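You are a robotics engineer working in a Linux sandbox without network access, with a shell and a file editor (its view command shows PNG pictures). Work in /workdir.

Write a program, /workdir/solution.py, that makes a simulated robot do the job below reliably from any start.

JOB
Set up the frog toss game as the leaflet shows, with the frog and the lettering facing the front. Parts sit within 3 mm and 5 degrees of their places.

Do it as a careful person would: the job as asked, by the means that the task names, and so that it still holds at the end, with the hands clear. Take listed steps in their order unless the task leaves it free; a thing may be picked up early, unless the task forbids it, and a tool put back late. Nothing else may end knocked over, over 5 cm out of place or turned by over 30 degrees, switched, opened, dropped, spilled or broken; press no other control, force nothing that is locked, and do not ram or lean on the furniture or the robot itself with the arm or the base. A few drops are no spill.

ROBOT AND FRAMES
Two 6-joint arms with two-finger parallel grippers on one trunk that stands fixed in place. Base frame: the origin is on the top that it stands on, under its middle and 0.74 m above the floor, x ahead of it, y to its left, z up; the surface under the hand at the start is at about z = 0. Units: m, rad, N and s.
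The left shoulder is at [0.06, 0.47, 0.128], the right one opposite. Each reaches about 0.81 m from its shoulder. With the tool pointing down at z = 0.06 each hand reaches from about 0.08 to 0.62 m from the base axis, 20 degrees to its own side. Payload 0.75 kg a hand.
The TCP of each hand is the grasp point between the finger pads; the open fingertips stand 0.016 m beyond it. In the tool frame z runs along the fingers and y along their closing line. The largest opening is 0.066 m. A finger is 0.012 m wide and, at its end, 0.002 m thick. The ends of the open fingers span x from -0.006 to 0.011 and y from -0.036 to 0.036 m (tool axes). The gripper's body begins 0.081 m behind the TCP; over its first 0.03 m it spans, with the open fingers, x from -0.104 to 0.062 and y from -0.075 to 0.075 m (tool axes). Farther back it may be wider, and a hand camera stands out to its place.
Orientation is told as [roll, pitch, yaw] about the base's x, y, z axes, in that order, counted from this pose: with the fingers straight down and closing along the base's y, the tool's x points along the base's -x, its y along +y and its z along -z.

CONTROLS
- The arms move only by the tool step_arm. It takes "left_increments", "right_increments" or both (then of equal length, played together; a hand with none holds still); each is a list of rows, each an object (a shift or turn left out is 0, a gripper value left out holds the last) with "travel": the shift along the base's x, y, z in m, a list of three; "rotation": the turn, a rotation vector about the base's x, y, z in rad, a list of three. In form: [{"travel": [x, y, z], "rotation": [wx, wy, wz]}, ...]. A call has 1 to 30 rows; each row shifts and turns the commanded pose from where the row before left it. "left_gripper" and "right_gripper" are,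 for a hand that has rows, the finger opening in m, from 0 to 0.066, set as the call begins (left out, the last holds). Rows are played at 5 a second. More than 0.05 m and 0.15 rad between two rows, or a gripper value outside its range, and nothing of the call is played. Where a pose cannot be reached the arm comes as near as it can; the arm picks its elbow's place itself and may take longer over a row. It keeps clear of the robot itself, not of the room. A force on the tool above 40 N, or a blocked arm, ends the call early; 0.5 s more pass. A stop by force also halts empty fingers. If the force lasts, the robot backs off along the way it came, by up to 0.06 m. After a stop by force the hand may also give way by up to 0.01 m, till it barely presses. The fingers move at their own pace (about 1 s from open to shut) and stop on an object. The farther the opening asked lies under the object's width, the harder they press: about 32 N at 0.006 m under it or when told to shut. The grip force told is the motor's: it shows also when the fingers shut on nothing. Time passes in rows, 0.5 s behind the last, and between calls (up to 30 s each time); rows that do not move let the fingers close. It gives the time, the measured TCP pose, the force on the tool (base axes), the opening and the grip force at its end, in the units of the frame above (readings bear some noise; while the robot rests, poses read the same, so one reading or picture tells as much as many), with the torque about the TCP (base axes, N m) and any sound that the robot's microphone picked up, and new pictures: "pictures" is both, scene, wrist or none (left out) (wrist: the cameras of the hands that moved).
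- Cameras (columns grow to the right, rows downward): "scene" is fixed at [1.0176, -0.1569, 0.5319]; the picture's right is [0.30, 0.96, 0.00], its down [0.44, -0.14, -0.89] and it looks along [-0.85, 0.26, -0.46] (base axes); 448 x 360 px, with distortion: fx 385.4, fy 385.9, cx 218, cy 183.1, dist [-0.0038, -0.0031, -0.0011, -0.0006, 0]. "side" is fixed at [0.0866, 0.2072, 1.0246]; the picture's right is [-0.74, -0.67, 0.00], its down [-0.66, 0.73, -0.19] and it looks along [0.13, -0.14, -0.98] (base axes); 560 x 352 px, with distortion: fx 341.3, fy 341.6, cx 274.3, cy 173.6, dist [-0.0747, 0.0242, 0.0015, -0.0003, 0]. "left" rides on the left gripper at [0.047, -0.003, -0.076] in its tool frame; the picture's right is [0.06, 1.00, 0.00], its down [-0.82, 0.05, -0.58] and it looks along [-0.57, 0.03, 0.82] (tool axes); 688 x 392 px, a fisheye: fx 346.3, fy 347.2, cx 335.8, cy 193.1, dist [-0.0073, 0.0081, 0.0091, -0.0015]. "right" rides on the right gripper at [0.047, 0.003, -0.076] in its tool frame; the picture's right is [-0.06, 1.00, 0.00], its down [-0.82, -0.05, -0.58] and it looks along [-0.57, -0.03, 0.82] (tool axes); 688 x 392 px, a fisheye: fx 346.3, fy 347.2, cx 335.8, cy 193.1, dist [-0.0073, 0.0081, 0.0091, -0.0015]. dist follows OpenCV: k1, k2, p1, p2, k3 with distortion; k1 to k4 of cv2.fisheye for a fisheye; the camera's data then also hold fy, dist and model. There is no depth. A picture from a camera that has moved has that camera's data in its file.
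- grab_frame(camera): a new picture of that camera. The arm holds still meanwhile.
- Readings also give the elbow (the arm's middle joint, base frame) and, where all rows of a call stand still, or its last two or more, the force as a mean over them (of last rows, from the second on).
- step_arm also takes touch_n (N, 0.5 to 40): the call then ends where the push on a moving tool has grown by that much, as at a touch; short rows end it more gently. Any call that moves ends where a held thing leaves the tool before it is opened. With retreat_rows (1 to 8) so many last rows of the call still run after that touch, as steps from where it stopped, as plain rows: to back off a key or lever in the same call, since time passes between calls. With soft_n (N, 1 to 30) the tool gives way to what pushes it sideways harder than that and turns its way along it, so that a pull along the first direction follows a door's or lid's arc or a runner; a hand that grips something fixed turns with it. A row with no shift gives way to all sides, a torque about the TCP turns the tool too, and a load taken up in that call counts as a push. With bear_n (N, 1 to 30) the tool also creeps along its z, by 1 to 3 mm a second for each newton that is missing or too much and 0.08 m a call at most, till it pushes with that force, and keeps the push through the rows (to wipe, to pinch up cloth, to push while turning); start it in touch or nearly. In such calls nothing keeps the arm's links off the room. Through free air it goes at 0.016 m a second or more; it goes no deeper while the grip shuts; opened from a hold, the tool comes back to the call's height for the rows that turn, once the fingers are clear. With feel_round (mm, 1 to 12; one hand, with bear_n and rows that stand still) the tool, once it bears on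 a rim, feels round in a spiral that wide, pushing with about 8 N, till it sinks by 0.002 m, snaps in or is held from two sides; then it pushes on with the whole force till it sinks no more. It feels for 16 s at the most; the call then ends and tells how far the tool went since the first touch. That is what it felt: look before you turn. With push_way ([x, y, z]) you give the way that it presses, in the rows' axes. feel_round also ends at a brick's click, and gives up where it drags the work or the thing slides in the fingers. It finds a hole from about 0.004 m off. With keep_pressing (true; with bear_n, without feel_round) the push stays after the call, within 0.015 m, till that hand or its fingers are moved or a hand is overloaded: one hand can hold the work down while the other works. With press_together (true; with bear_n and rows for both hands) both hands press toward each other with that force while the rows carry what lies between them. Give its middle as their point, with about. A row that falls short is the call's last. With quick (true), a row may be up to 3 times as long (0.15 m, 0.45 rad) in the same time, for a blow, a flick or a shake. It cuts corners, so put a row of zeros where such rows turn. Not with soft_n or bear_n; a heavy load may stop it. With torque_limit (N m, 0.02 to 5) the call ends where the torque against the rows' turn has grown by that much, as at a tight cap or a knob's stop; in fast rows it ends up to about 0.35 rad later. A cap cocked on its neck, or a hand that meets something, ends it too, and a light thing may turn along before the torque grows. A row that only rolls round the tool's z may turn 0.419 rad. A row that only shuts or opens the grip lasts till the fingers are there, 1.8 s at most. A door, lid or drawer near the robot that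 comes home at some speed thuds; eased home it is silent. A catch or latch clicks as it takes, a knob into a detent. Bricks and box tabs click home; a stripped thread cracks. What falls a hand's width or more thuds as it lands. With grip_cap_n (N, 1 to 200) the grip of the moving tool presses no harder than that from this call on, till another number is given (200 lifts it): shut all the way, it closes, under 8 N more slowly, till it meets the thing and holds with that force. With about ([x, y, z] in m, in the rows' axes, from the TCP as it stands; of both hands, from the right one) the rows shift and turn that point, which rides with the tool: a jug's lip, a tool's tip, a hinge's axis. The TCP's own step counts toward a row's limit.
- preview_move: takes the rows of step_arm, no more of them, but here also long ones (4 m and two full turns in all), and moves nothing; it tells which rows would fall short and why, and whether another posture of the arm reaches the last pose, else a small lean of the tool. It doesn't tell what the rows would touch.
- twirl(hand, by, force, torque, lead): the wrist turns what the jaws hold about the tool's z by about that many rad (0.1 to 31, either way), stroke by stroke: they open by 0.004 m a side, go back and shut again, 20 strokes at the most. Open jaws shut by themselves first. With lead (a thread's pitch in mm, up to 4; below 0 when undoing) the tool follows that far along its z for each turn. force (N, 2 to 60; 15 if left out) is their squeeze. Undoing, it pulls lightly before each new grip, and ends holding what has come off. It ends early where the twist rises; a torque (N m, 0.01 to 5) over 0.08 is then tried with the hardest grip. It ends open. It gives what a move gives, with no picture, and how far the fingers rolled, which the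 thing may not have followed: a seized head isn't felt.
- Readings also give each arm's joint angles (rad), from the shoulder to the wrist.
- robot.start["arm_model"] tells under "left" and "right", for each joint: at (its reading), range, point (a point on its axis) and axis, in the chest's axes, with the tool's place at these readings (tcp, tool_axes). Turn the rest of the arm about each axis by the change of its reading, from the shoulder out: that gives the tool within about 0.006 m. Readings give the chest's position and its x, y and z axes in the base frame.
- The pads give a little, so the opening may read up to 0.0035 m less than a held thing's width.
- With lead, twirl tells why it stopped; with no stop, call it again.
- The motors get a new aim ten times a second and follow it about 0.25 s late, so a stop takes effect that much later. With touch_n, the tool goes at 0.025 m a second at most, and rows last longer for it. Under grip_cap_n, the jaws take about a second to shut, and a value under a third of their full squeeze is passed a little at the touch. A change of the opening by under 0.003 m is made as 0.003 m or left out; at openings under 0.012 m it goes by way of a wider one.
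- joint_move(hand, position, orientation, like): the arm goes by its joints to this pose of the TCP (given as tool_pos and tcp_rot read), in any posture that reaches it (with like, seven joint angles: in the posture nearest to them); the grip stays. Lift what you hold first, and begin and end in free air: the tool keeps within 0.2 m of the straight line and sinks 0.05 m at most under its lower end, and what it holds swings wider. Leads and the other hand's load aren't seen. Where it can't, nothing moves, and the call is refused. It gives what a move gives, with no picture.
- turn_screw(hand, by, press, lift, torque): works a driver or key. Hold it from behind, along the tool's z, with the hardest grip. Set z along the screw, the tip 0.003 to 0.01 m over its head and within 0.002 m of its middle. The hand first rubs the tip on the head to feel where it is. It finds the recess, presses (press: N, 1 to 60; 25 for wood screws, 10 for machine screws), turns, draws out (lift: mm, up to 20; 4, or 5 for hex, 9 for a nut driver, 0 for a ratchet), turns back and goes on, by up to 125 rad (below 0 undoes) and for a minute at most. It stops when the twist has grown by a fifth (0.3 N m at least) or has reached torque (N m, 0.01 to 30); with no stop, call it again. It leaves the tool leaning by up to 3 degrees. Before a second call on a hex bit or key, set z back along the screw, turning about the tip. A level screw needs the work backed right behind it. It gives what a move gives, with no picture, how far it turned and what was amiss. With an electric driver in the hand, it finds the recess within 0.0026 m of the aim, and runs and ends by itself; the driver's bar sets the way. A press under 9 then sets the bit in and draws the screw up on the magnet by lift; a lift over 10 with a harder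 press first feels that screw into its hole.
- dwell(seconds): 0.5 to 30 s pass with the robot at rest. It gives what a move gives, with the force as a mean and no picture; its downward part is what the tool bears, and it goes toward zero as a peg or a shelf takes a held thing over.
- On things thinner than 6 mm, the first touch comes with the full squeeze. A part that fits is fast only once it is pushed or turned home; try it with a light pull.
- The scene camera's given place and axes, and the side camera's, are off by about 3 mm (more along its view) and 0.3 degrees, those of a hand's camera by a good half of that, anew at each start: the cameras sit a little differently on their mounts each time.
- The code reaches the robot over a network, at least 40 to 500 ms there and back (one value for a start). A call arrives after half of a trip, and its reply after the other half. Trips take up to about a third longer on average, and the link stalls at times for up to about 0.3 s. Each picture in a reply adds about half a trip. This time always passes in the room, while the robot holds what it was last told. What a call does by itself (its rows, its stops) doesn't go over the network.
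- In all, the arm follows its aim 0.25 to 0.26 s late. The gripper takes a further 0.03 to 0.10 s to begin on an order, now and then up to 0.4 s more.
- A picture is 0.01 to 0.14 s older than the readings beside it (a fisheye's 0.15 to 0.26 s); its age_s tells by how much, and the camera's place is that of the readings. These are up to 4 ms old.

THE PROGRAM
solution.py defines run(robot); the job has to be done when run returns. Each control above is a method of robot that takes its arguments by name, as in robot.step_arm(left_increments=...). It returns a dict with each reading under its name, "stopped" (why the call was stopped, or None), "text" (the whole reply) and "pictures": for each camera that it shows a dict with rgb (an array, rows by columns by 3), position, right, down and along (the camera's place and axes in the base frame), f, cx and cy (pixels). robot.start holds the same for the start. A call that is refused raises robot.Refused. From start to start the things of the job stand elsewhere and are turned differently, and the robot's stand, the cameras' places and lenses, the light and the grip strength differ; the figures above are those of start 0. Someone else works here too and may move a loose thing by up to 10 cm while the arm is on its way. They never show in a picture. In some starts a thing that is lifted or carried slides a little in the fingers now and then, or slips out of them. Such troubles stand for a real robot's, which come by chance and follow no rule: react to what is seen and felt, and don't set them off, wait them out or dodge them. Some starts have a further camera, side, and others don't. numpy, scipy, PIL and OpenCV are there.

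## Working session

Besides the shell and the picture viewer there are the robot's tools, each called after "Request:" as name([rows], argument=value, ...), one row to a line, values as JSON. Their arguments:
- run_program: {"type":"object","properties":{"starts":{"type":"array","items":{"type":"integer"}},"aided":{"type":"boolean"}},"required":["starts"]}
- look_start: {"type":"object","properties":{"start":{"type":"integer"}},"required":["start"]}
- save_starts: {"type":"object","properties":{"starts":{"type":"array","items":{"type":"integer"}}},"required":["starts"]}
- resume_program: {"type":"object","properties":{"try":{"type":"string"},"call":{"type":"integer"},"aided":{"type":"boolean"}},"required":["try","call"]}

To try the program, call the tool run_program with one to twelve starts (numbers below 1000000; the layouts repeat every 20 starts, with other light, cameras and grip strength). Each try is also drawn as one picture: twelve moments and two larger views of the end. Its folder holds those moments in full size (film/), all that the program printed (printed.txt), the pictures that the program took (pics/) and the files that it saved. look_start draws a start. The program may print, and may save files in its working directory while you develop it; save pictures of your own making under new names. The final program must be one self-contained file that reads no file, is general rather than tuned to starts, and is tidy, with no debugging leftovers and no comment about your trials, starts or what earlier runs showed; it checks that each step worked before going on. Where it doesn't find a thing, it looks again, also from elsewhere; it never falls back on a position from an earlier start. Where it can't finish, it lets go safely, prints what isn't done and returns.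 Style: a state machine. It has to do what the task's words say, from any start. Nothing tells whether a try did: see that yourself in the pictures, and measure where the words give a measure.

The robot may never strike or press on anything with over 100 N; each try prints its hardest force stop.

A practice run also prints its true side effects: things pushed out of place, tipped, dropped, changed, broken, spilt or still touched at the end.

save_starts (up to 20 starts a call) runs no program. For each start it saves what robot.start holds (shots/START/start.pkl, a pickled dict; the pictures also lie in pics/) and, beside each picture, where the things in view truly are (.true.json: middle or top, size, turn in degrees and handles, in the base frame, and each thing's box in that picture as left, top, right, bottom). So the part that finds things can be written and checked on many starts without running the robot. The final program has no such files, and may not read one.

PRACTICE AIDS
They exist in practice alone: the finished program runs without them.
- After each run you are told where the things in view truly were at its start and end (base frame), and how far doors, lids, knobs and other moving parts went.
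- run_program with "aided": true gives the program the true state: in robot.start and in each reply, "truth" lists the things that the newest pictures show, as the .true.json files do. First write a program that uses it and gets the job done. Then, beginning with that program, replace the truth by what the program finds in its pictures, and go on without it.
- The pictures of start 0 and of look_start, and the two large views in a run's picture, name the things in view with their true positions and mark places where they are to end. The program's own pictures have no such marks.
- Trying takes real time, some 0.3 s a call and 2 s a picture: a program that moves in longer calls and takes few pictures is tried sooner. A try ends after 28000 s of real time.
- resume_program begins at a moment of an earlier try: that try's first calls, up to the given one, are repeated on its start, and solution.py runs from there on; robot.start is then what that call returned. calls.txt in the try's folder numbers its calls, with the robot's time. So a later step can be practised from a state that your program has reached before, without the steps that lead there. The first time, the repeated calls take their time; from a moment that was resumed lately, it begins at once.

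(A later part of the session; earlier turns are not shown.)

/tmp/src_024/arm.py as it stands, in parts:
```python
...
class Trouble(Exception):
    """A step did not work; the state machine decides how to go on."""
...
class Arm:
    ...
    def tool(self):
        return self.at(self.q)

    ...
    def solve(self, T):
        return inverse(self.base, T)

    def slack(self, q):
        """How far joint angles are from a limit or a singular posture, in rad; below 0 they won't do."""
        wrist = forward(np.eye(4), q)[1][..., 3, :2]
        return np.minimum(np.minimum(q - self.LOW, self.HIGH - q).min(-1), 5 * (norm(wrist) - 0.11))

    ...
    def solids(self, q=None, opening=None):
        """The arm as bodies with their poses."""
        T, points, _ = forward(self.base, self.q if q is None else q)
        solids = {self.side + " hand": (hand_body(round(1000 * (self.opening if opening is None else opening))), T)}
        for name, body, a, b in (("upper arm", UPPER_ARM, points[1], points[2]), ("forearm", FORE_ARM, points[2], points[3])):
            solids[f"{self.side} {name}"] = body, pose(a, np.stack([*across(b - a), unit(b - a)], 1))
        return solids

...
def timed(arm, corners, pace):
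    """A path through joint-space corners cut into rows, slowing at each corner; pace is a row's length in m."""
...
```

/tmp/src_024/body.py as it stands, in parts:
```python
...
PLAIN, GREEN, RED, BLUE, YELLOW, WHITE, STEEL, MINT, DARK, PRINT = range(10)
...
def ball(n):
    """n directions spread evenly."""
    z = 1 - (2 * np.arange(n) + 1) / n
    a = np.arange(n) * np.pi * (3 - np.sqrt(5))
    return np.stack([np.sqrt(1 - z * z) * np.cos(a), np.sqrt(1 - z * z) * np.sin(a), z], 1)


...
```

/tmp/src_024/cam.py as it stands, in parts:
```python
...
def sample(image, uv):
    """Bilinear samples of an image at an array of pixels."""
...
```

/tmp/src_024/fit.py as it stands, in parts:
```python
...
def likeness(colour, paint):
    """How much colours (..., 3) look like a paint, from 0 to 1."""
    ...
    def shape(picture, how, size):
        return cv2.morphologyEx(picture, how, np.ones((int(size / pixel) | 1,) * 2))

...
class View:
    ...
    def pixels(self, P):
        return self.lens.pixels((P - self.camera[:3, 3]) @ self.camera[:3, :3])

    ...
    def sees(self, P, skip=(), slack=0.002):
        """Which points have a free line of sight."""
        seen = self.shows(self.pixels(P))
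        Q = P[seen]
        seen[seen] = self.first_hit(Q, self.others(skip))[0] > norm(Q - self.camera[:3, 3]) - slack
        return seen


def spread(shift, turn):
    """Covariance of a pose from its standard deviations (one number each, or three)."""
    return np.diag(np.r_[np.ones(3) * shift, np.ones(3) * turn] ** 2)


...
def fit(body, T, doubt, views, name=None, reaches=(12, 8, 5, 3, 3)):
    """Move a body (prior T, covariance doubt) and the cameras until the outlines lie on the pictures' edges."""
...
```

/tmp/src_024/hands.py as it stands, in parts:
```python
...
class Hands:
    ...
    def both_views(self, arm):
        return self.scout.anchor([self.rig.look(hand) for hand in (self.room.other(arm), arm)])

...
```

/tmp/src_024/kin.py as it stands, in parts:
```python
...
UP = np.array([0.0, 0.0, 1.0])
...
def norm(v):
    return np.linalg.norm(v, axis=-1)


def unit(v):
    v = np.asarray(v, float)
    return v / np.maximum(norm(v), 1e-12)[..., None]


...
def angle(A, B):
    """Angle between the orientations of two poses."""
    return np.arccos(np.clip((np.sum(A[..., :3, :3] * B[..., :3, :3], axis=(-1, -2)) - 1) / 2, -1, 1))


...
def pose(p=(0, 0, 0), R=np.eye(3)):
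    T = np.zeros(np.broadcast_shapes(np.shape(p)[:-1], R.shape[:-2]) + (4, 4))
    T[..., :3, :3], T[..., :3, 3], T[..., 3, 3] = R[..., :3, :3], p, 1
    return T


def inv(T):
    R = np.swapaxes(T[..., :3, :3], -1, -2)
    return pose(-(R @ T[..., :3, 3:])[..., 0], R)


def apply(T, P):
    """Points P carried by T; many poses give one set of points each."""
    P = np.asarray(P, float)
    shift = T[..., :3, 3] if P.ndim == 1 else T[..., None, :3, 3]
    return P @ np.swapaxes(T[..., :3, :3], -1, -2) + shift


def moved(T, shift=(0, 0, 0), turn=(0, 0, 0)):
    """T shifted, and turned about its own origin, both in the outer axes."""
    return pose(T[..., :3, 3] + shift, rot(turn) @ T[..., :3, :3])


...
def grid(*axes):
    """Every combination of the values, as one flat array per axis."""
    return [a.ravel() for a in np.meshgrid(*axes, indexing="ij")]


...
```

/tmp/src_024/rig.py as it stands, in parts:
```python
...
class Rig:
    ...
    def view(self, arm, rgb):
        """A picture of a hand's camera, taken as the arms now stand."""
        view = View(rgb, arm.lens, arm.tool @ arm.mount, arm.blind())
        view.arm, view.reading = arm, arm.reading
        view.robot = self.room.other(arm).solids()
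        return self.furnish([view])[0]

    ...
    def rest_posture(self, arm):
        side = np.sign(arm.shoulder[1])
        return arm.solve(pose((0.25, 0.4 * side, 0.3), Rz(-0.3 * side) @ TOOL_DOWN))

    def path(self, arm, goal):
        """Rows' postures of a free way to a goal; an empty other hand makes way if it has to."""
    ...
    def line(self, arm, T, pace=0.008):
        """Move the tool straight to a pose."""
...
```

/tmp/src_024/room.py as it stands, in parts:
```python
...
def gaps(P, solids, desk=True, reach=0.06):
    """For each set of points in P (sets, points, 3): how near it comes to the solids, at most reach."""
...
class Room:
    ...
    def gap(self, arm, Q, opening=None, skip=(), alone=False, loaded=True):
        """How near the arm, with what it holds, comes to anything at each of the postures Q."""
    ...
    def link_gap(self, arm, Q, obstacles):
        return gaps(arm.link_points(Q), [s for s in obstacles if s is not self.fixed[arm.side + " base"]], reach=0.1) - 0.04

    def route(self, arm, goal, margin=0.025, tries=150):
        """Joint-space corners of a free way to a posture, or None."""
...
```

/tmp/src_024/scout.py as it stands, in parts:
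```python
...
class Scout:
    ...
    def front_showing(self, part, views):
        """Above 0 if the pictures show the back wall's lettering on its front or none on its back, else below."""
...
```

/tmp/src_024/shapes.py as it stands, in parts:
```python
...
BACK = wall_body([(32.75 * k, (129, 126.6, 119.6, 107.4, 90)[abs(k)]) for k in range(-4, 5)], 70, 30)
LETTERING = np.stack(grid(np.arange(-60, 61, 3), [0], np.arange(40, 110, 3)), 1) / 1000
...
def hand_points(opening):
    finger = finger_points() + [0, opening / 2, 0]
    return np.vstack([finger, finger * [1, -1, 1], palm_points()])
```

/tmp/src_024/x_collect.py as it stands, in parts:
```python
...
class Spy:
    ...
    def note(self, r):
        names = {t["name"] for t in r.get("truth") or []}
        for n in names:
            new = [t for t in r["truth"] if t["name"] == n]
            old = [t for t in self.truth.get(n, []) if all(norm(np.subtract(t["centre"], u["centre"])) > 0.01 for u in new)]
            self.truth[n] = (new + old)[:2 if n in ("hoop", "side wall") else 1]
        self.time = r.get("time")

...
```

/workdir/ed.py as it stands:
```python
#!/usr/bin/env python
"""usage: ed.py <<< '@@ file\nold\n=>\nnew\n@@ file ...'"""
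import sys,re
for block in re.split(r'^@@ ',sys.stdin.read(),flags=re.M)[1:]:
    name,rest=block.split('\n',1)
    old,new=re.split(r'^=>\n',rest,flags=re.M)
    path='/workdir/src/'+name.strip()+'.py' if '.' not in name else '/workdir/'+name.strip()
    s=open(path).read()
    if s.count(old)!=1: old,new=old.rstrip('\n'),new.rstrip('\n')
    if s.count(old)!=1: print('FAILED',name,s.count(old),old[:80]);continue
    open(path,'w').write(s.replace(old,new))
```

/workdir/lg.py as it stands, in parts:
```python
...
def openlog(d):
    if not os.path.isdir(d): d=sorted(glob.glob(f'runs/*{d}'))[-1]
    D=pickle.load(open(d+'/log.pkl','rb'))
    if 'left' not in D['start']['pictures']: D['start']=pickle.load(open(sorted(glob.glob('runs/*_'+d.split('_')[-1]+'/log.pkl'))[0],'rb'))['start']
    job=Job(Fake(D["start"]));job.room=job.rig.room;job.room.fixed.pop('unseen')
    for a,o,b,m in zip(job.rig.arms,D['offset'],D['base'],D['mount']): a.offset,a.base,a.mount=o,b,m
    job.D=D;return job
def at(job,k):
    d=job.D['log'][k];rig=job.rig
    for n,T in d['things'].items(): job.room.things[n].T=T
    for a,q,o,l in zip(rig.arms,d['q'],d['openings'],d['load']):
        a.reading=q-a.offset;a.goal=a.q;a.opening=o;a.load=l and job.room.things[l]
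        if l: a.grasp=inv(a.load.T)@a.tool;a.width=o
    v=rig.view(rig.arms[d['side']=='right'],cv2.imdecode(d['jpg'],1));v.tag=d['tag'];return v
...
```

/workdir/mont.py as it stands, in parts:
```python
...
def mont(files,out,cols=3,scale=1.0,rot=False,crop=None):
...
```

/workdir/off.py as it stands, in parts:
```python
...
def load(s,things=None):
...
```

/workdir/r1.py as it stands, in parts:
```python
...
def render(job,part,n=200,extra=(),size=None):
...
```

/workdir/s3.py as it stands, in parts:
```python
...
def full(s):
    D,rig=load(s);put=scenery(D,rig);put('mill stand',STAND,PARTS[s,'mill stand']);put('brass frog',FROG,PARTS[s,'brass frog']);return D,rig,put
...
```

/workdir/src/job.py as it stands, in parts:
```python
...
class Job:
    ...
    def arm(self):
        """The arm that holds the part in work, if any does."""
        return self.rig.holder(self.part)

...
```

View /workdir/runs/025_start127/film.png

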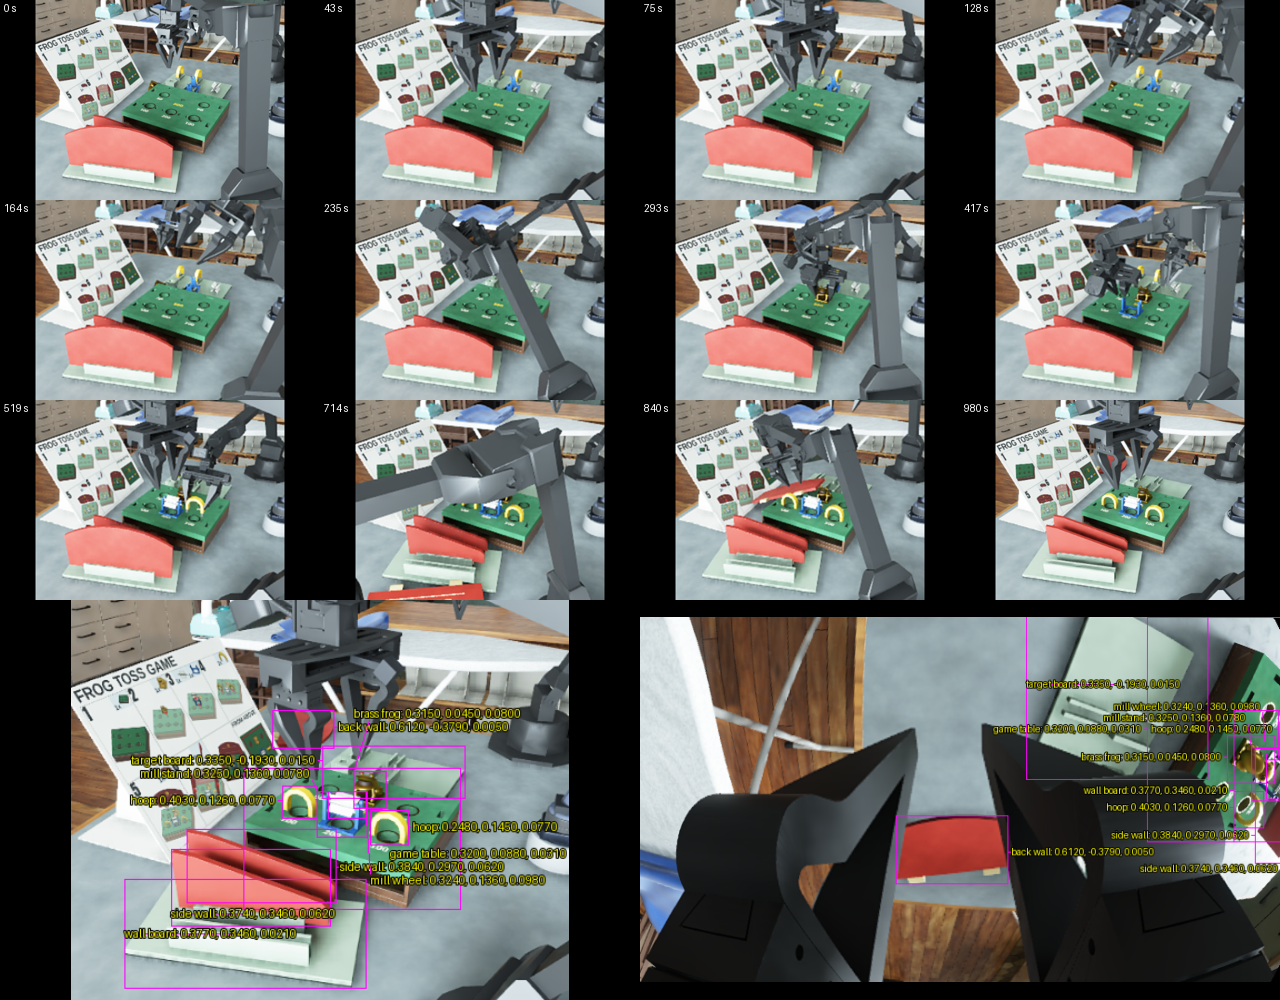

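```bash
cd /workdir && OMP_NUM_THREADS=1 python lg.py 025_start127 0.62 3 0 3b 4b 13b 14b 18b 23b 30b 31b 35b; grep -n "LETTERING" src/shapes.py; grep -n "def likeness" -B22 -A32 src/fit.py src/cam.py src/body.py | cut -d- -f3- | head -90
```

```text
94:LETTERING = np.stack(grid(np.arange(-60, 61, 3), [0], np.arange(40, 110, 3)), 1) / 1000


# ---------------------------------------------------------------- fitting shapes to pictures

def greenness(colour):
    return np.log(colour + 6.0) @ np.float32([-0.5, 1, -0.5])


src/fit.py:9:def likeness(colour, paint):
    """How much colours (..., 3) look like a paint, from 0 to 1."""
    r, g, b = (colour[..., k] + 6.0 for k in range(3))
    if paint == GREEN:
        v = (np.log(g / r) - 0.15) / 0.3 * (g > b)
    elif paint == RED:
        # The lacquer turns pink and then white where it mirrors a lamp.
        pink = np.minimum((np.log(r * b / g ** 2) - 0.02) / 0.12, (r - 130) / 40) * (r > g)
        white = np.minimum((r - 235) / 20, 0.7) * (r > g - 1)
        v = np.max([(np.log(r / np.maximum(g, b)) - 0.3) / 0.5, pink, white], axis=0)
    elif paint == BLUE:
        v = (np.minimum(np.log(b / r) / 2, np.log(b / g)) - 0.12) / 0.2
    elif paint == YELLOW:
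        v = np.minimum((np.log(np.minimum(r, g) / b) - 0.2) / 0.35, (np.minimum(r, g) - b - 10) / 25)
    else:
        v = np.log(170 / np.maximum(np.maximum(r, g), b)) / 0.8
    return np.clip(v, 0, 1)


src/fit.py:28:def likeness_map(image, paint, pixel):
    """The same for a picture with pixels of a size in m; white and steel are told by their surroundings."""
    def shape(picture, how, size):
        return cv2.morphologyEx(picture, how, np.ones((int(size / pixel) | 1,) * 2))

    light = np.log(image.min(-1) + 10)
    if paint == STEEL:
        return np.clip(shape(light, cv2.MORPH_BLACKHAT, 0.014) / 0.45, 0, 1)
    if paint == WHITE:
        pale = [shape(shape(picture, cv2.MORPH_CLOSE, 0.012), cv2.MORPH_TOPHAT, 0.055) for picture in (light, -greenness(image))]
        return np.clip(pale[0] / 0.4 + pale[1] / 0.1, 0, 1)
    return likeness(image, paint)


def contrast(inside, outside, paint):
    """How much a change of colour looks like leaving a paint, from 0 to 1."""
    if paint == GREEN:
        strength = [np.maximum(c @ np.float32([-0.75, 1, -0.25]), 8) for c in (inside, outside)]
        return np.clip(np.log(strength[0] / strength[1]) / 0.6, 0, 1)
    if paint in (WHITE, STEEL, MINT):
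        lighter = np.log((inside.min(-1) + 10) / (outside.min(-1) + 10)) / 0.2
        greener = (greenness(inside) - greenness(outside)) / 0.05
        return np.clip(np.maximum(-lighter if paint == STEEL else lighter, greener if paint == MINT else -greener), 0, 1)
    if paint == PLAIN:
        return np.clip(norm(inside - outside) / 30, 0, 1)
    change = 1.5 * (likeness(inside, paint) - likeness(outside, paint))
    if paint == BLUE:
        # The blue turns pale, and then white, where it mirrors a window.
        inside, outside = (np.maximum(likeness(c, BLUE), 0.7 * np.clip((c[..., 2] - 205) / 25, 0, 1) * (c[..., 2] > c[..., 0] - 6))
                           for c in (inside, outside))
        change = np.maximum(0.4 * change, 1.5 * (inside - outside))
    if paint == YELLOW:
        # Brass turns white where it mirrors a lamp, and olive where it mirrors the green top.
```

View /workdir/v/a.png

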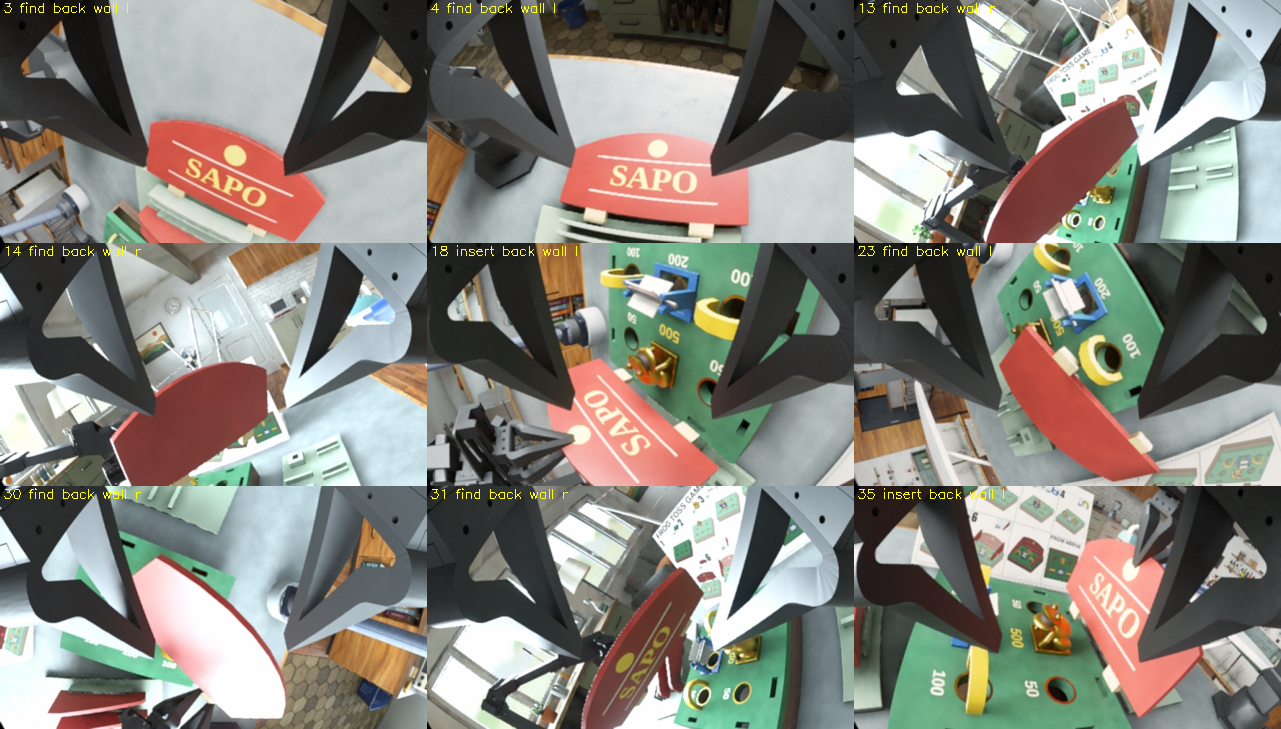

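```bash
cd /workdir && sed -n 55,120p src/fit.py && cat > f1.py <<'E'
from lg import *
out=[]
X_,Z_=np.meshgrid(np.arange(-90,91,1.),np.arange(130,9,-1.))
FACE=np.stack([X_.ravel(),0*X_.ravel(),Z_.ravel()],1)/1000
runs=[d for d in sorted(glob.glob('runs/0*')) if int(d[5:8])>=16 and os.path.exists(d+'/log.pkl')]
for d in runs[int(sys.argv[1])::2]:
    try: job=openlog(d)
    except Exception as e: print(d,e);continue
    part=job.room.things['back wall'];n=0
    for k,e in enumerate(job.D['log']):
        if not('back wall' in e['tag'] or 'inspect' in e['tag']) or e['things']['back wall'] is None: continue
        v=at(job,k);T=part.T
        side=unit(apply(inv(T),v.camera[:3,3])-LETTERING.mean(0))[1]
        if abs(side)<.25 or v.sees(apply(T,LETTERING+.0046*np.sign(side)*Y),['back wall']).mean()<.3: continue
        F=fit(BACK,T,spread(.004,.05),[v],'back wall')
        if F.share<.6: continue
        T=F.T;v.camera=F.cameras[0]
        P=apply(T,FACE+.0046*np.sign(side)*Y);seen=v.sees(P,['back wall']);c=np.zeros((len(P),3),np.uint8);c[seen]=sample(v.rgb,v.pixels(P[seen]))
        out.append(dict(run=d,k=k,side=side,face=c.reshape(*X_.shape,3),seen=seen.reshape(X_.shape),far=norm(v.camera[:3,3]-part.centre)));n+=1
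pickle.dump(out,open(f'v/faces{sys.argv[1]}.pkl','wb'));print(len(out))
E
export OMP_NUM_THREADS=1; time (python f1.py 0 & python f1.py 1; wait)
```

```text
        # The blue turns pale, and then white, where it mirrors a window.
        inside, outside = (np.maximum(likeness(c, BLUE), 0.7 * np.clip((c[..., 2] - 205) / 25, 0, 1) * (c[..., 2] > c[..., 0] - 6))
                           for c in (inside, outside))
        change = np.maximum(0.4 * change, 1.5 * (inside - outside))
    if paint == YELLOW:
        # Brass turns white where it mirrors a lamp, and olive where it mirrors the green top.
        glare = np.clip((inside.min(-1) - 170) / 50, 0, 1) * np.clip((inside[..., 0] - outside[..., 0] - 20) / 50, 0, 1)
        depth = [np.maximum(c @ np.float32([0.7, 0.3, -1]), 0) + 12 for c in (inside, outside)]
        fading = (np.log(depth[0] / depth[1]) - 0.3) / 0.6 * likeness(inside, YELLOW)
        change = np.max([change, fading, 0.7 * glare, 0.7 * (likeness(outside, GREEN) - likeness(inside, GREEN))], axis=0)
    return np.clip(change, 0, 1)


class View:
    """A picture with its camera's pose, that pose's covariance, and the solids that may hide things in it."""

    def __init__(self, rgb, lens, camera, blind):
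        self.rgb = None if rgb is None else cv2.GaussianBlur(rgb.astype(np.float32), (0, 0), 0.7)
        self.lens, self.camera, self.blind = lens, camera, blind
        self.doubt = spread(0.001, 0.004)
        self.room = {}

    def pixels(self, P):
        return self.lens.pixels((P - self.camera[:3, 3]) @ self.camera[:3, :3])

    def shows(self, uv):
        """Which pixels lie in the picture and off the camera's own fingers."""
        x, y = np.round(uv[..., 0]).astype(int), np.round(uv[..., 1]).astype(int)
        return ~self.blind[y.clip(0, self.lens.height - 1), x.clip(0, self.lens.width - 1)]

    def first_hit(self, P, things):
        """Along the sight lines through points: how far the first of the things is, and its paint."""
        eye = self.camera[:3, 3]
        rays = unit(P - eye)
        far, paint = np.full(len(P), np.inf), np.full(len(P), -1)
        for body, T in things:
            d, p = body.first_hit(apply(inv(T), eye), rays @ T[:3, :3])
            paint = np.where(d < far, p, paint)
            far = np.minimum(far, d)
        return far, paint

    def others(self, skip):
        return [thing for name, thing in self.room.items() if name not in skip]

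    def sees(self, P, skip=(), slack=0.002):
        """Which points have a free line of sight."""
        seen = self.shows(self.pixels(P))
        Q = P[seen]
        seen[seen] = self.first_hit(Q, self.others(skip))[0] > norm(Q - self.camera[:3, 3]) - slack
        return seen


def spread(shift, turn):
    """Covariance of a pose from its standard deviations (one number each, or three)."""
    return np.diag(np.r_[np.ones(3) * shift, np.ones(3) * turn] ** 2)


def expected_edges(view, body, T, name, creases):
    """The edges of a body that a view should show: points (body axes), image normals and paints."""
    eye = apply(inv(T), view.camera[:3, 3])
    P, out, paint, crease = body.outline(eye)
    marked = np.zeros(len(P), bool)
    if body.marks is not None and eye[2] > body.marks[0][0, 2]:
        Q, normal = body.marks
        side = unit(np.cross(np.cross(normal, UP), Q - eye))
        side *= np.sign(np.sum(side * normal, 1))[:, None]
260
255
real	0m31.866s
user	0m58.092s
sys	0m3.123s
```

```bash
cd /workdir && cat > f2.py <<'E'
from lg import *
F=[f for i in (0,1) for f in pickle.load(open(f'v/faces{i}.pkl','rb'))]
for f in F:
    c=f['face'][f['seen']].astype(float);f['y']=np.mean(likeness(c,YELLOW)>.5)
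good=[f for f in F if f['side']<0 and .1<f['y']<.3 and f['seen'].mean()>.7]
m=np.nanmedian([np.where(f['seen'],likeness(f['face'].astype(float),YELLOW),np.nan) for f in good],axis=0)
print(len(good));cv2.imwrite('v/b.png',cv2.resize(np.uint8(255*np.nan_to_num(m)),None,fx=5,fy=5,interpolation=0))
print('rows',[(130-i,round(v,2)) for i,v in enumerate(np.nanmean(m[:,30:151],1)) if v>.05])
for z in (32,33,34,35,36,80,81,82,83,84,85,86,100,102,104): 
    k=np.flatnonzero(m[130-z]>.3);print(z,k[[0,-1]]-90 if len(k) else None)
pickle.dump(m,open('v/letters.pkl','wb'))
E
OMP_NUM_THREADS=1 python f2.py 2>&1 | grep -v Warn
```

```text
300
rows [(116, np.float64(0.1)), (115, np.float64(0.13)), (114, np.float64(0.15)), (113, np.float64(0.17)), (112, np.float64(0.19)), (111, np.float64(0.2)), (110, np.float64(0.22)), (109, np.float64(0.23)), (108, np.float64(0.23)), (107, np.float64(0.24)), (106, np.float64(0.25)), (105, np.float64(0.25)), (104, np.float64(0.26)), (103, np.float64(0.26)), (102, np.float64(0.26)), (101, np.float64(0.26)), (100, np.float64(0.26)), (99, np.float64(0.26)), (98, np.float64(0.25)), (97, np.float64(0.25)), (96, np.float64(0.24)), (95, np.float64(0.24)), (94, np.float64(0.23)), (93, np.float64(0.22)), (92, np.float64(0.21)), (91, np.float64(0.19)), (90, np.float64(0.18)), (89, np.float64(0.16)), (88, np.float64(0.13)), (87, np.float64(0.1)), (83, np.float64(0.05)), (78, np.float64(0.06)), (71, np.float64(0.14)), (70, np.float64(0.42)), (69, np.float64(0.57)), (68, np.float64(0.65)), (67, np.float64(0.7)), (66, np.float64(0.73)), (65, np.float64(0.74)), (64, np.float64(0.7)), (63, np.float64(0.67)), (62, np.float64(0.66)), (61, np.float64(0.66)), (60, np.float64(0.67)), (59, np.float64(0.68)), (58, np.float64(0.69)), (57, np.float64(0.71)), (56, np.float64(0.73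)), (55, np.float64(0.74)), (54, np.float64(0.75)), (53, np.float64(0.76)), (52, np.float64(0.76)), (51, np.float64(0.74)), (50, np.float64(0.73)), (49, np.float64(0.7)), (48, np.float64(0.67)), (47, np.float64(0.64)), (46, np.float64(0.61)), (45, np.float64(0.6)), (44, np.float64(0.62)), (43, np.float64(0.68)), (42, np.float64(0.76)), (41, np.float64(0.77)), (40, np.float64(0.75)), (39, np.float64(0.71)), (38, np.float64(0.64)), (37, np.float64(0.4)), (36, np.float64(0.13)), (29, np.float64(0.09)), (24, np.float64(0.05)), (23, np.float64(0.08))]
32 None
33 None
34 None
35 None
36 [-54  46]
80 None
81 None
82 None
83 None
84 None
85 None
86 [-4  4]
100 [-15  15]
102 [-15  16]
104 [-15  15]
```

View /workdir/v/b.png

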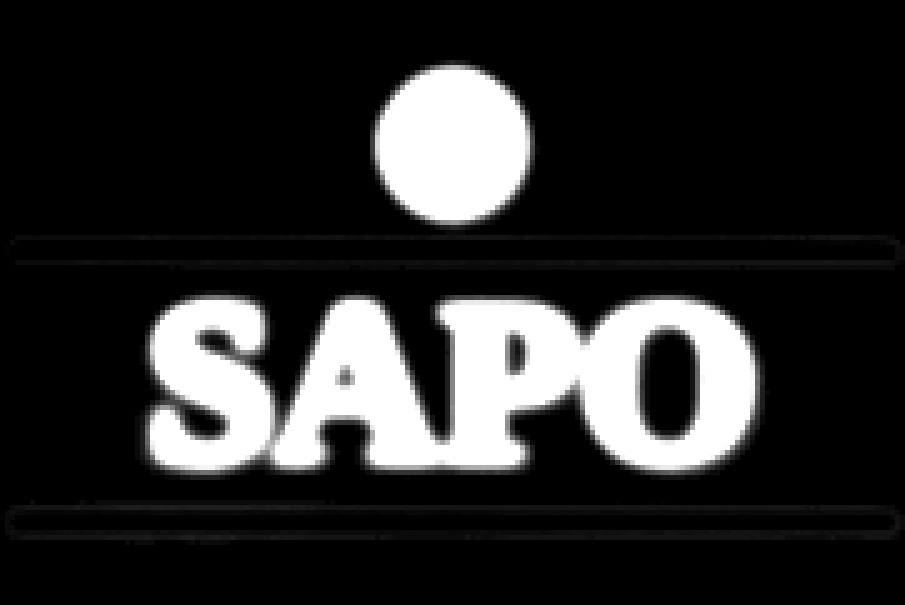

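```bash
cd /workdir && cat > f3.py <<'E'
from lg import *
F=[f for i in (0,1) for f in pickle.load(open(f'v/faces{i}.pkl','rb'))]
for f in F:
    c=f['face'][130-74:130-32:2,90-64:90+65:2].astype(np.float32);seen=f['seen'][130-74:130-32:2,90-64:90+65:2]
    red=np.where(seen,(c[...,0]-c[...,1])/(c[...,0]+10),-1).astype(np.float32)
    rnd=cv2.morphologyEx(red,cv2.MORPH_CLOSE,np.ones((1,9)))
    use=seen&(rnd>.12);f['n']=use.sum();f['p']=(use&(red<.6*rnd)).sum();f['s']=f['p']/max(f['n'],1)
G=[f for f in F if f['n']>100];print(len(F),len(G))
for sg in(-1,1): print(sg,np.histogram([f['s'] for f in G if np.sign(f['side'])==sg],np.arange(0,.7,.04))[0])
odd=[f for f in F if f['n']>20 and(.02<f['s']<.25 or (f['side']>0)==(f['s']>.15))]+[f for f in F if f['n']<=20]
ims=[]
for f in odd[:60]:
    im=np.ascontiguousarray(f['face']);cv2.putText(im,'%s:%d %+.1f %.2f %d'%(f['run'][5:].replace('_start',' '),f['k'],f['side'],f['s'],f['n']),(1,10),0,.33,(0,255,255),1);ims.append(im)
print(len(odd));mont(ims,'v/a.png',cols=8)
E
OMP_NUM_THREADS=1 python f3.py 2>&1 | grep -v Warn
```

```text
515 514
-1 [ 11   2   2  16  29  78 185  55   3   0   0   0   0   0   0   0   0]
1 [107   0   0   2   4   3   8   7   2   0   0   0   0   0   0   0   0]
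207
```

View /workdir/v/a.png

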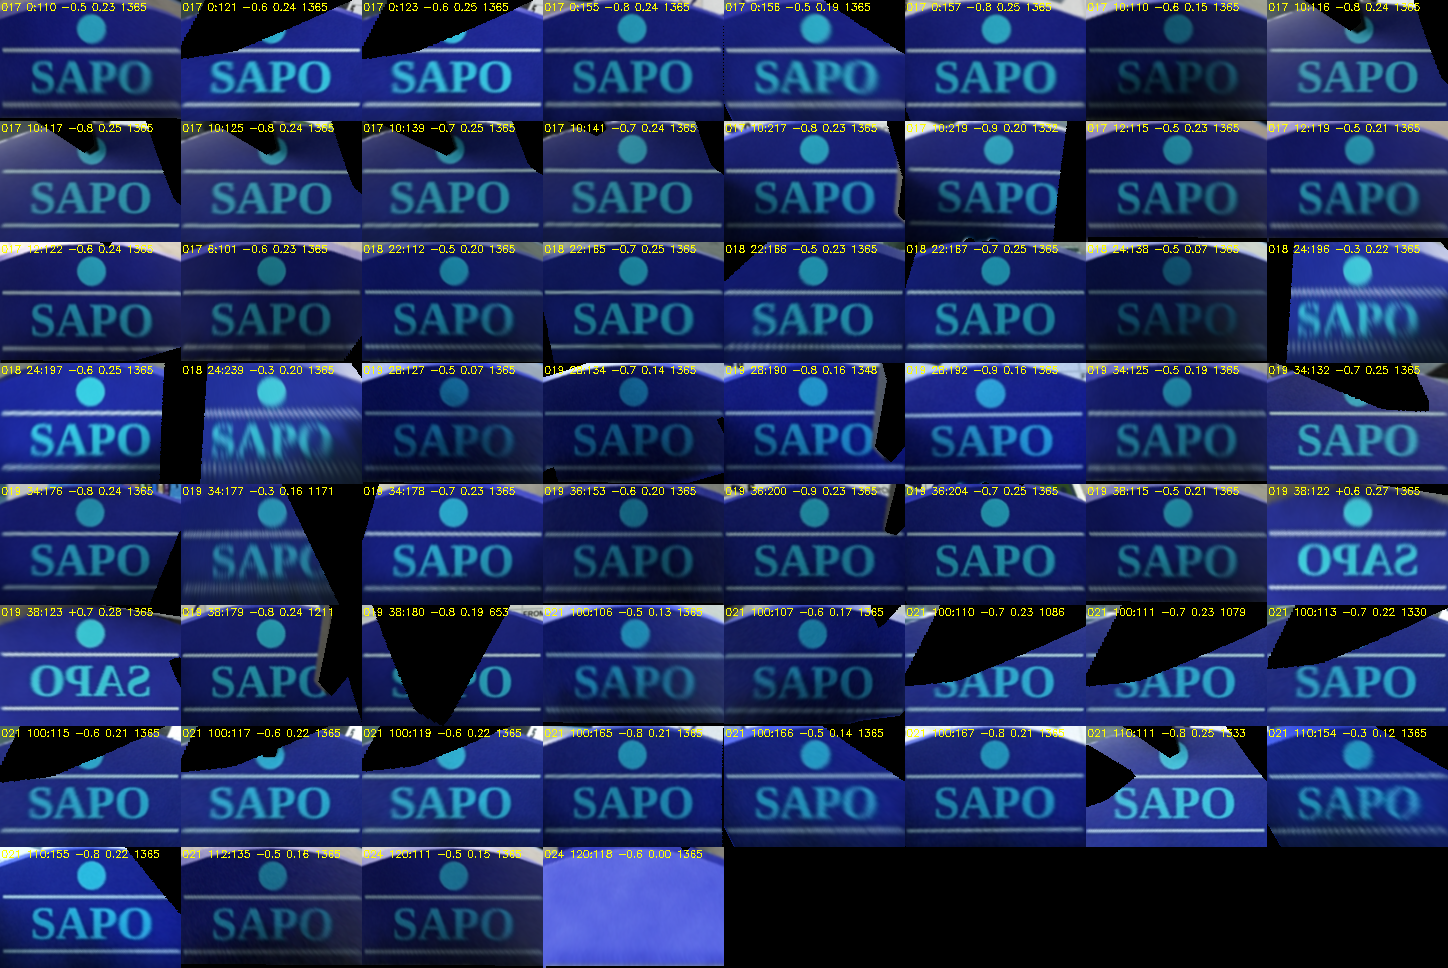

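```bash
cd /workdir && cat > f3.py <<'E'
from lg import *
F=[f for i in (0,1) for f in pickle.load(open(f'v/faces{i}.pkl','rb'))]
for ratio in (.6,.7,.75,.8,.85):
  for f in F:
    c=f['face'][130-70:130-36:2,90-64:90+65:2].astype(np.float32);seen=f['seen'][130-70:130-36:2,90-64:90+65:2]
    red=np.where(seen,(c[...,0]-c[...,1])/(c[...,0]+10),-1).astype(np.float32)
    rnd=cv2.morphologyEx(red,cv2.MORPH_CLOSE,np.ones((1,9)))
    use=seen&(rnd>.12);f['n']=use.sum();f['p']=(use&(red<ratio*rnd)).sum();f['s']=f['p']/max(f['n'],1)
    if ratio==.6: f['front']=f['s']>.05
  G=[f for f in F if f['n']>100]
  print(ratio,len(G),'front',np.percentile([f['s'] for f in G if f['front']],[0,1,5,50]).round(3),'back',np.percentile([f['s'] for f in G if not f['front']],[50,95,99,100]).round(3))
ims=[]
for f in sorted([f for f in F if not f['front']],key=lambda f:-f['s'])[:8]+sorted([f for f in F if f['front']],key=lambda f:f['s'])[:8]+sorted(F,key=lambda f:f['n'])[:8]:
    im=np.ascontiguousarray(f['face'][...,::-1]);cv2.putText(im,'%s:%d %+.1f %.2f %d'%(f['run'][5:].replace('_start',' '),f['k'],f['side'],f['s'],f['n']),(1,10),0,.33,(0,255,255),1);ims.append(im)
mont(ims,'v/a.png',cols=8)
E
OMP_NUM_THREADS=1 python f3.py 2>&1 | grep -v Warn
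```

```text
0.6 513 front [0.09 0.15 0.2  0.31] back [0. 0. 0. 0.]
0.7 513 front [0.17 0.23 0.28 0.37] back [0. 0. 0. 0.]
0.75 513 front [0.22 0.28 0.32 0.41] back [0. 0. 0. 0.]
0.8 513 front [0.28 0.3  0.36 0.44] back [0. 0. 0. 0.]
0.85 513 front [0.29 0.34 0.4  0.48] back [0. 0. 0. 0.]
```

View /workdir/v/a.png

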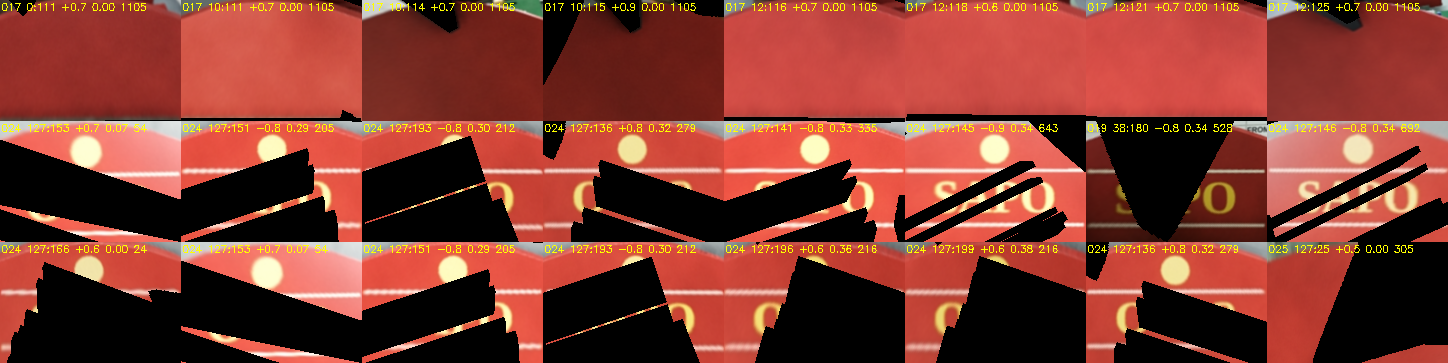

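```bash
cd /workdir && ./ed.py <<'E'
@@ shapes
LETTERING = np.stack(grid(np.arange(-60, 61, 3), [0], np.arange(40, 110, 3)), 1) / 1000
=>
LETTERING = np.array([[(x, 0, z) for x in range(-64, 65, 2)] for z in range(38, 71, 2)]) / 1000
@@ scout
            side = unit(apply(inv(part.T), view.camera[:3, 3]) - LETTERING.mean(0))[1]
            if abs(side) > 0.3:
                P = apply(part.T, LETTERING + 0.0046 * np.sign(side) * Y)
                colours = sample(view.rgb, view.pixels(P[view.sees(P, [part.name])]))
                yellow, red = (np.count_nonzero(likeness(colours, paint) > 0.5) for paint in (YELLOW, RED))
                self.rig.note("lettering", side, yellow, red, len(colours))
                vote -= np.sign(side) * (yellow - 0.1 * red) * (yellow + red > 0.5 * len(LETTERING))
        return vote
=>
            side = unit(apply(inv(part.T), view.camera[:3, 3]) - LETTERING.mean((0, 1)))[1]
            if abs(side) > 0.3:
                P = apply(part.T, LETTERING.reshape(-1, 3) + 0.0046 * np.sign(side) * Y)
                seen, redness = view.sees(P, [part.name]), np.full(len(P), -1, np.float32)
                r, g, _ = sample(view.rgb, view.pixels(P[seen])).T
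                redness[seen] = (r - g) / (r + 10)
                # In any light the letters' strokes are narrow gaps in the red.
                ground = cv2.morphologyEx(redness.reshape(LETTERING.shape[:2]), cv2.MORPH_CLOSE, np.ones((1, 9))).ravel()
                strokes = (redness < 0.8 * ground)[seen & (ground > 0.12)]
                self.rig.note("lettering", side, strokes.sum(), len(strokes))
                vote -= np.sign(side) * np.sum(strokes - 0.14)
        return vote
@@ scout
self.front_showing(part, views) < -20:
=>
self.front_showing(part, views) < -35:
@@ hands
        part, views = arm.load, self.both_views(arm)
=>
        part, grasp, views = arm.load, arm.grasp, self.both_views(arm)
@@ hands
            raise Trouble(f"the {part.name} is not seen in the hand")
=>
            raise Trouble(f"the {part.name} is not seen in the hand")
        if angle(grasp, arm.grasp) > 0.35:
            raise Trouble(f"the {part.name} has turned in the hand")
@@ hands
        start = arm.at(arm.goal)
        first = UP if arm.load else -start[:3, 2]
        least = min(self.room.gap(arm, arm.goal)[0], 0.02) - 0.001
        if arm.load and least < 0.001:
            # A part that touches something may stand in a slot.
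            self.rig.line(arm, moved(start, 0.025 * UP), 0.005)
            start, least = arm.at(arm.goal), min(self.room.gap(arm, arm.goal)[0], 0.02) - 0.001
        for way in [first, *sorted(ball(30), key=lambda way: -way @ (first + UP))[:15]]:
            shifts = np.outer(np.arange(distance, 0, -0.003), way)
            Q = arm.solve(pose(shifts) @ start)
            if self.room.gap(arm, Q).min() >= least:
                try:
                    return self.rig.line(arm, moved(start, distance * way), 0.005)
                except NoWay:
                    continue
=>
        if arm.load and self.room.gap(arm, arm.goal)[0] < 0.002:
            # A part that touches something may stand in a slot.
            with suppress(NoWay):
                self.rig.line(arm, moved(arm.at(arm.goal), 0.025 * UP), 0.005)
        start, least = arm.at(arm.goal), min(self.room.gap(arm, arm.goal)[0], 0.02) - 0.001
        first = UP if arm.load else -start[:3, 2]
        for way in [first, *sorted(ball(30), key=lambda way: -way @ (first + UP))[:15]]:
            shifts = np.outer(np.arange(distance, 0, -0.003), way)
            if self.room.gap(arm, arm.solve(pose(shifts) @ start)).min() >= least:
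                with suppress(NoWay):
                    return self.rig.line(arm, moved(start, distance * way), 0.005)
@@ rig
        if arm.slack(path).min() < -0.09 or np.abs
=>
        if arm.slack(path).min() < min(-0.09, arm.slack(arm.goal)) or np.abs
E
head -20 src/kin.py; grep -n "def sample" -A12 src/*.py | grep -v x_res | head -20; sed -n 410,416p runs/024_start120/calls.txt
```

```text
"""Sets up the frog toss game with two arms and their hand cameras.

The hands look over the desk, and the arms are calibrated on the game table. Then each part goes
through the same states: find, pick, hand over if need be, carry, insert, release, check.
All poses are 4 x 4 matrices in the base frame, in metres, unless said otherwise.
"""
from functools import lru_cache
from itertools import combinations

import cv2
import numpy as np
from scipy.optimize import least_squares
from scipy.spatial import ConvexHull
from scipy.spatial.transform import Rotation


# ---------------------------------------------------------------- poses, one or many at a time

UP = np.array([0.0, 0.0, 1.0])
TOOL_DOWN = np.diag([-1.0, 1.0, -1.0])
src/cam.py:41:def sample(image, uv):
src/cam.py-42-    """Bilinear samples of an image at an array of pixels."""
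src/cam.py-43-    shape = uv.shape[:-1]
src/cam.py-44-    m = uv.reshape(-1, 2).astype(np.float32)
src/cam.py-45-    n = len(m)
src/cam.py-46-    if n == 0:
src/cam.py-47-        return np.zeros(shape + image.shape[2:], np.float32)
src/cam.py-48-    m = np.concatenate([m, np.zeros((-n % 512, 2), np.float32)]).reshape(-1, 512, 2)
src/cam.py-49-    out = cv2.remap(image, m, None, cv2.INTER_LINEAR, borderMode=cv2.BORDER_REPLICATE)
src/cam.py-50-    return out.reshape((-1,) + image.shape[2:])[:n].reshape(shape + image.shape[2:])
410 981.3 s step_arm
411 982.9 s step_arm
412 985.0 s step_arm
413 985.1 s grab_frame
414 986.9 s step_arm
415 989.5 s step_arm
416 993.8 s step_arm
```

```bash
cd /workdir && sed -i 's/^from functools import lru_cache/from contextlib import suppress\nfrom functools import lru_cache/' src/kin.py && cat > e9.py <<'E'
from r1 import *
job=openlog('024_start120');v=at(job,179);L,R=job.rig.arms;print('gap before',job.room.gap(R,R.q),job.room.gap(L,L.q))
v=at(job,180)
print('q',L.q.round(2),R.q.round(2),L.tool[:3,3],R.tool[:3,3],L.tool[:3,2],R.tool[:3,2],R.opening)
print('gap',job.room.gap(R,R.q),job.room.gap(L,L.q))
way=job.room.route(R,job.rig.rest_posture(R));path=np.array(timed(R,way,.04));print(len(way),len(path))
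fine=np.array([a+(b-a)*t for a,b in zip([R.q,*path[:6]],path[:7]) for t in (0,.5)])
P=apply(R.at(fine),hand_points(R.opening))
for n,s in {**L.solids(),'part':(L.load.body,L.load.T)}.items(): print(n,(1000*gaps(P,[s],False)).round())
print((1000*R.at(fine)[:,:3,3]).round().T)
ims=[]
for q in (R.q,path[1],path[3]): ims.append(render(job,L.load,400,[*L.solids().values(),*R.solids(q).values()],.3))
mont(ims,'v/b.png',cols=3)
E
OMP_NUM_THREADS=1 python e9.py; OMP_NUM_THREADS=1 python lg.py 024_start120 0.7 3 0 178 179 180
```

```text
gap before [0.] [-0.]
q [-1.33 -0.09  1.78  0.45  0.73  0.73] [ 0.76 -0.27  1.63  0.57  1.16 -2.69] [0.23 0.03 0.26] [ 0.27 -0.13  0.36] [ 0.44 -0.58 -0.69] [ 0.07  0.74 -0.67] 0.066
gap [0.06] [0.06]
2 26
left hand [60. 60. 60. 60. 60. 60. 60. 60. 60. 60. 60. 60. 60. 60.]
left upper arm [60. 60. 60. 60. 60. 60. 60. 60. 60. 60. 60. 60. 60. 60.]
left forearm [60. 60. 60. 60. 60. 60. 60. 60. 60. 60. 60. 60. 60. 60.]
part [60. 60. 60. 60. 60. 60. 60. 60. 60. 60. 60. 60. 60. 60.]
[[ 268.  269.  269.  270.  271.  272.  274.  275.  276.  277.  278.  279.  279.  280.]
 [-133. -135. -137. -141. -145. -150. -156. -161. -167. -173. -178. -184. -190. -196.]
 [ 363.  363.  362.  360.  358.  356.  354.  351.  349.  347.  345.  342.  340.  338.]]
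```

View /workdir/v/b.png

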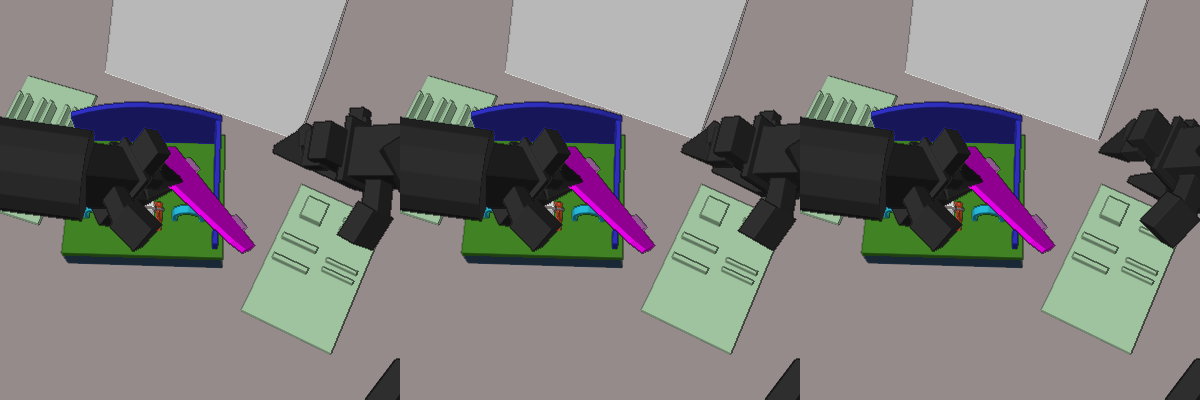

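```bash
cd /workdir && cat > e9.py <<'E'
from r1 import *
job=openlog('024_start120');L,R=job.rig.arms;ims=[]
for k in (178,179):
    v=at(job,k);part=job.room.things['second side wall']
    print(k,'tools',L.tool[:3,3].round(3),R.tool[:3,3].round(3),L.tool[:3,2],R.tool[:3,2],L.opening,R.opening,'gap',job.room.gap(R,R.q),job.room.gap(L,L.q))
    for a,b in((L,R),(R,L)):
        P=apply(a.tool,hand_points(a.opening))[None]
        print(a.side,{n:(1000*gaps(P,[s],False)[0]).round(1) for n,s in {**b.solids(),'part':(part.body,part.T)}.items()},job.room.link_gap(a,a.q[None],list(b.solids().values())))
    ims.append(render(job,part,500,[*L.solids().values(),*R.solids().values()],.25))
print('own',job.room.gap(R,R.q),[(n,(1000*gaps(apply(R.tool,hand_points(R.opening))[None],[s],False)[0]).round(1)) for n,s in job.room.solids().items()])
way=job.room.route(R,job.rig.rest_posture(R));path=np.array(timed(R,way,.04));print(len(way),len(path))
fine=np.array([a+(b-a)*t for a,b in zip([R.q,*path[:6]],path[:7]) for t in (0,.5)])
P=apply(R.at(fine),hand_points(R.opening))
for n,s in {**L.solids(),'part':(L.load.body,L.load.T)}.items(): print(n,(1000*gaps(P,[s],False)).round())
mont(ims,'v/b.png',cols=3)
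E
OMP_NUM_THREADS=1 python e9.py; OMP_NUM_THREADS=1 python lg.py 024_start120 0.7 2 0 178 179
```

```text
178 tools [0.27 0.13 0.3 ] [0.22 0.08 0.25] [-0.2  -0.17 -0.96] [ 0.35  0.35 -0.87] 0.029 0.0083 gap [0.01] [0.01]
left {'right hand': np.float64(32.7), 'right upper arm': np.float64(60.0), 'right forearm': np.float64(27.9), 'part': np.float64(9.5)} [0.06]
right {'left hand': np.float64(34.8), 'left upper arm': np.float64(60.0), 'left forearm': np.float64(60.0), 'part': np.float64(-0.7)} [0.04]
179 tools [0.25 0.12 0.27] [0.19 0.06 0.29] [-0.2  -0.2  -0.96] [ 0.35  0.33 -0.88] 0.0083 0.0213 gap [0.] [-0.]
left {'right hand': np.float64(-0.3), 'right upper arm': np.float64(60.0), 'right forearm': np.float64(37.9), 'part': np.float64(-0.6)} [0.06]
right {'left hand': np.float64(4.1), 'left upper arm': np.float64(60.0), 'left forearm': np.float64(60.0), 'part': np.float64(12.8)} [0.06]
own [0.] [('pole', np.float64(47.1)), ('left base', np.float64(60.0)), ('right base', np.float64(60.0)), ('game table', np.float64(60.0)), ('leaflet', np.float64(60.0)), ('wall board', np.float64(60.0)), ('target board', np.float64(60.0)), ('frog', np.float64(60.0)), ('mill stand', np.float64(60.0)), ('mill wheel', np.float64(60.0)), ('first hoop', np.float64(60.0)), ('second hoop', np.float64(60.0)), ('back wall', np.float64(60.0)), ('first side wall', np.float64(60.0)), ('second side wall', np.float64(12.8))]
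4 37
left hand [ 4.  4.  5.  5.  6.  5.  5.  6.  8. 10. 12. 16. 20. 24.]
left upper arm [60. 60. 60. 60. 60. 60. 60. 60. 60. 60. 60. 60. 60. 60.]
left forearm [60. 60. 60. 60. 60. 60. 60. 60. 60. 60. 60. 60. 60. 60.]
part [13. 13. 14. 14. 15. 16. 16. 15. 14. 12. 10. 14. 18. 22.]
```

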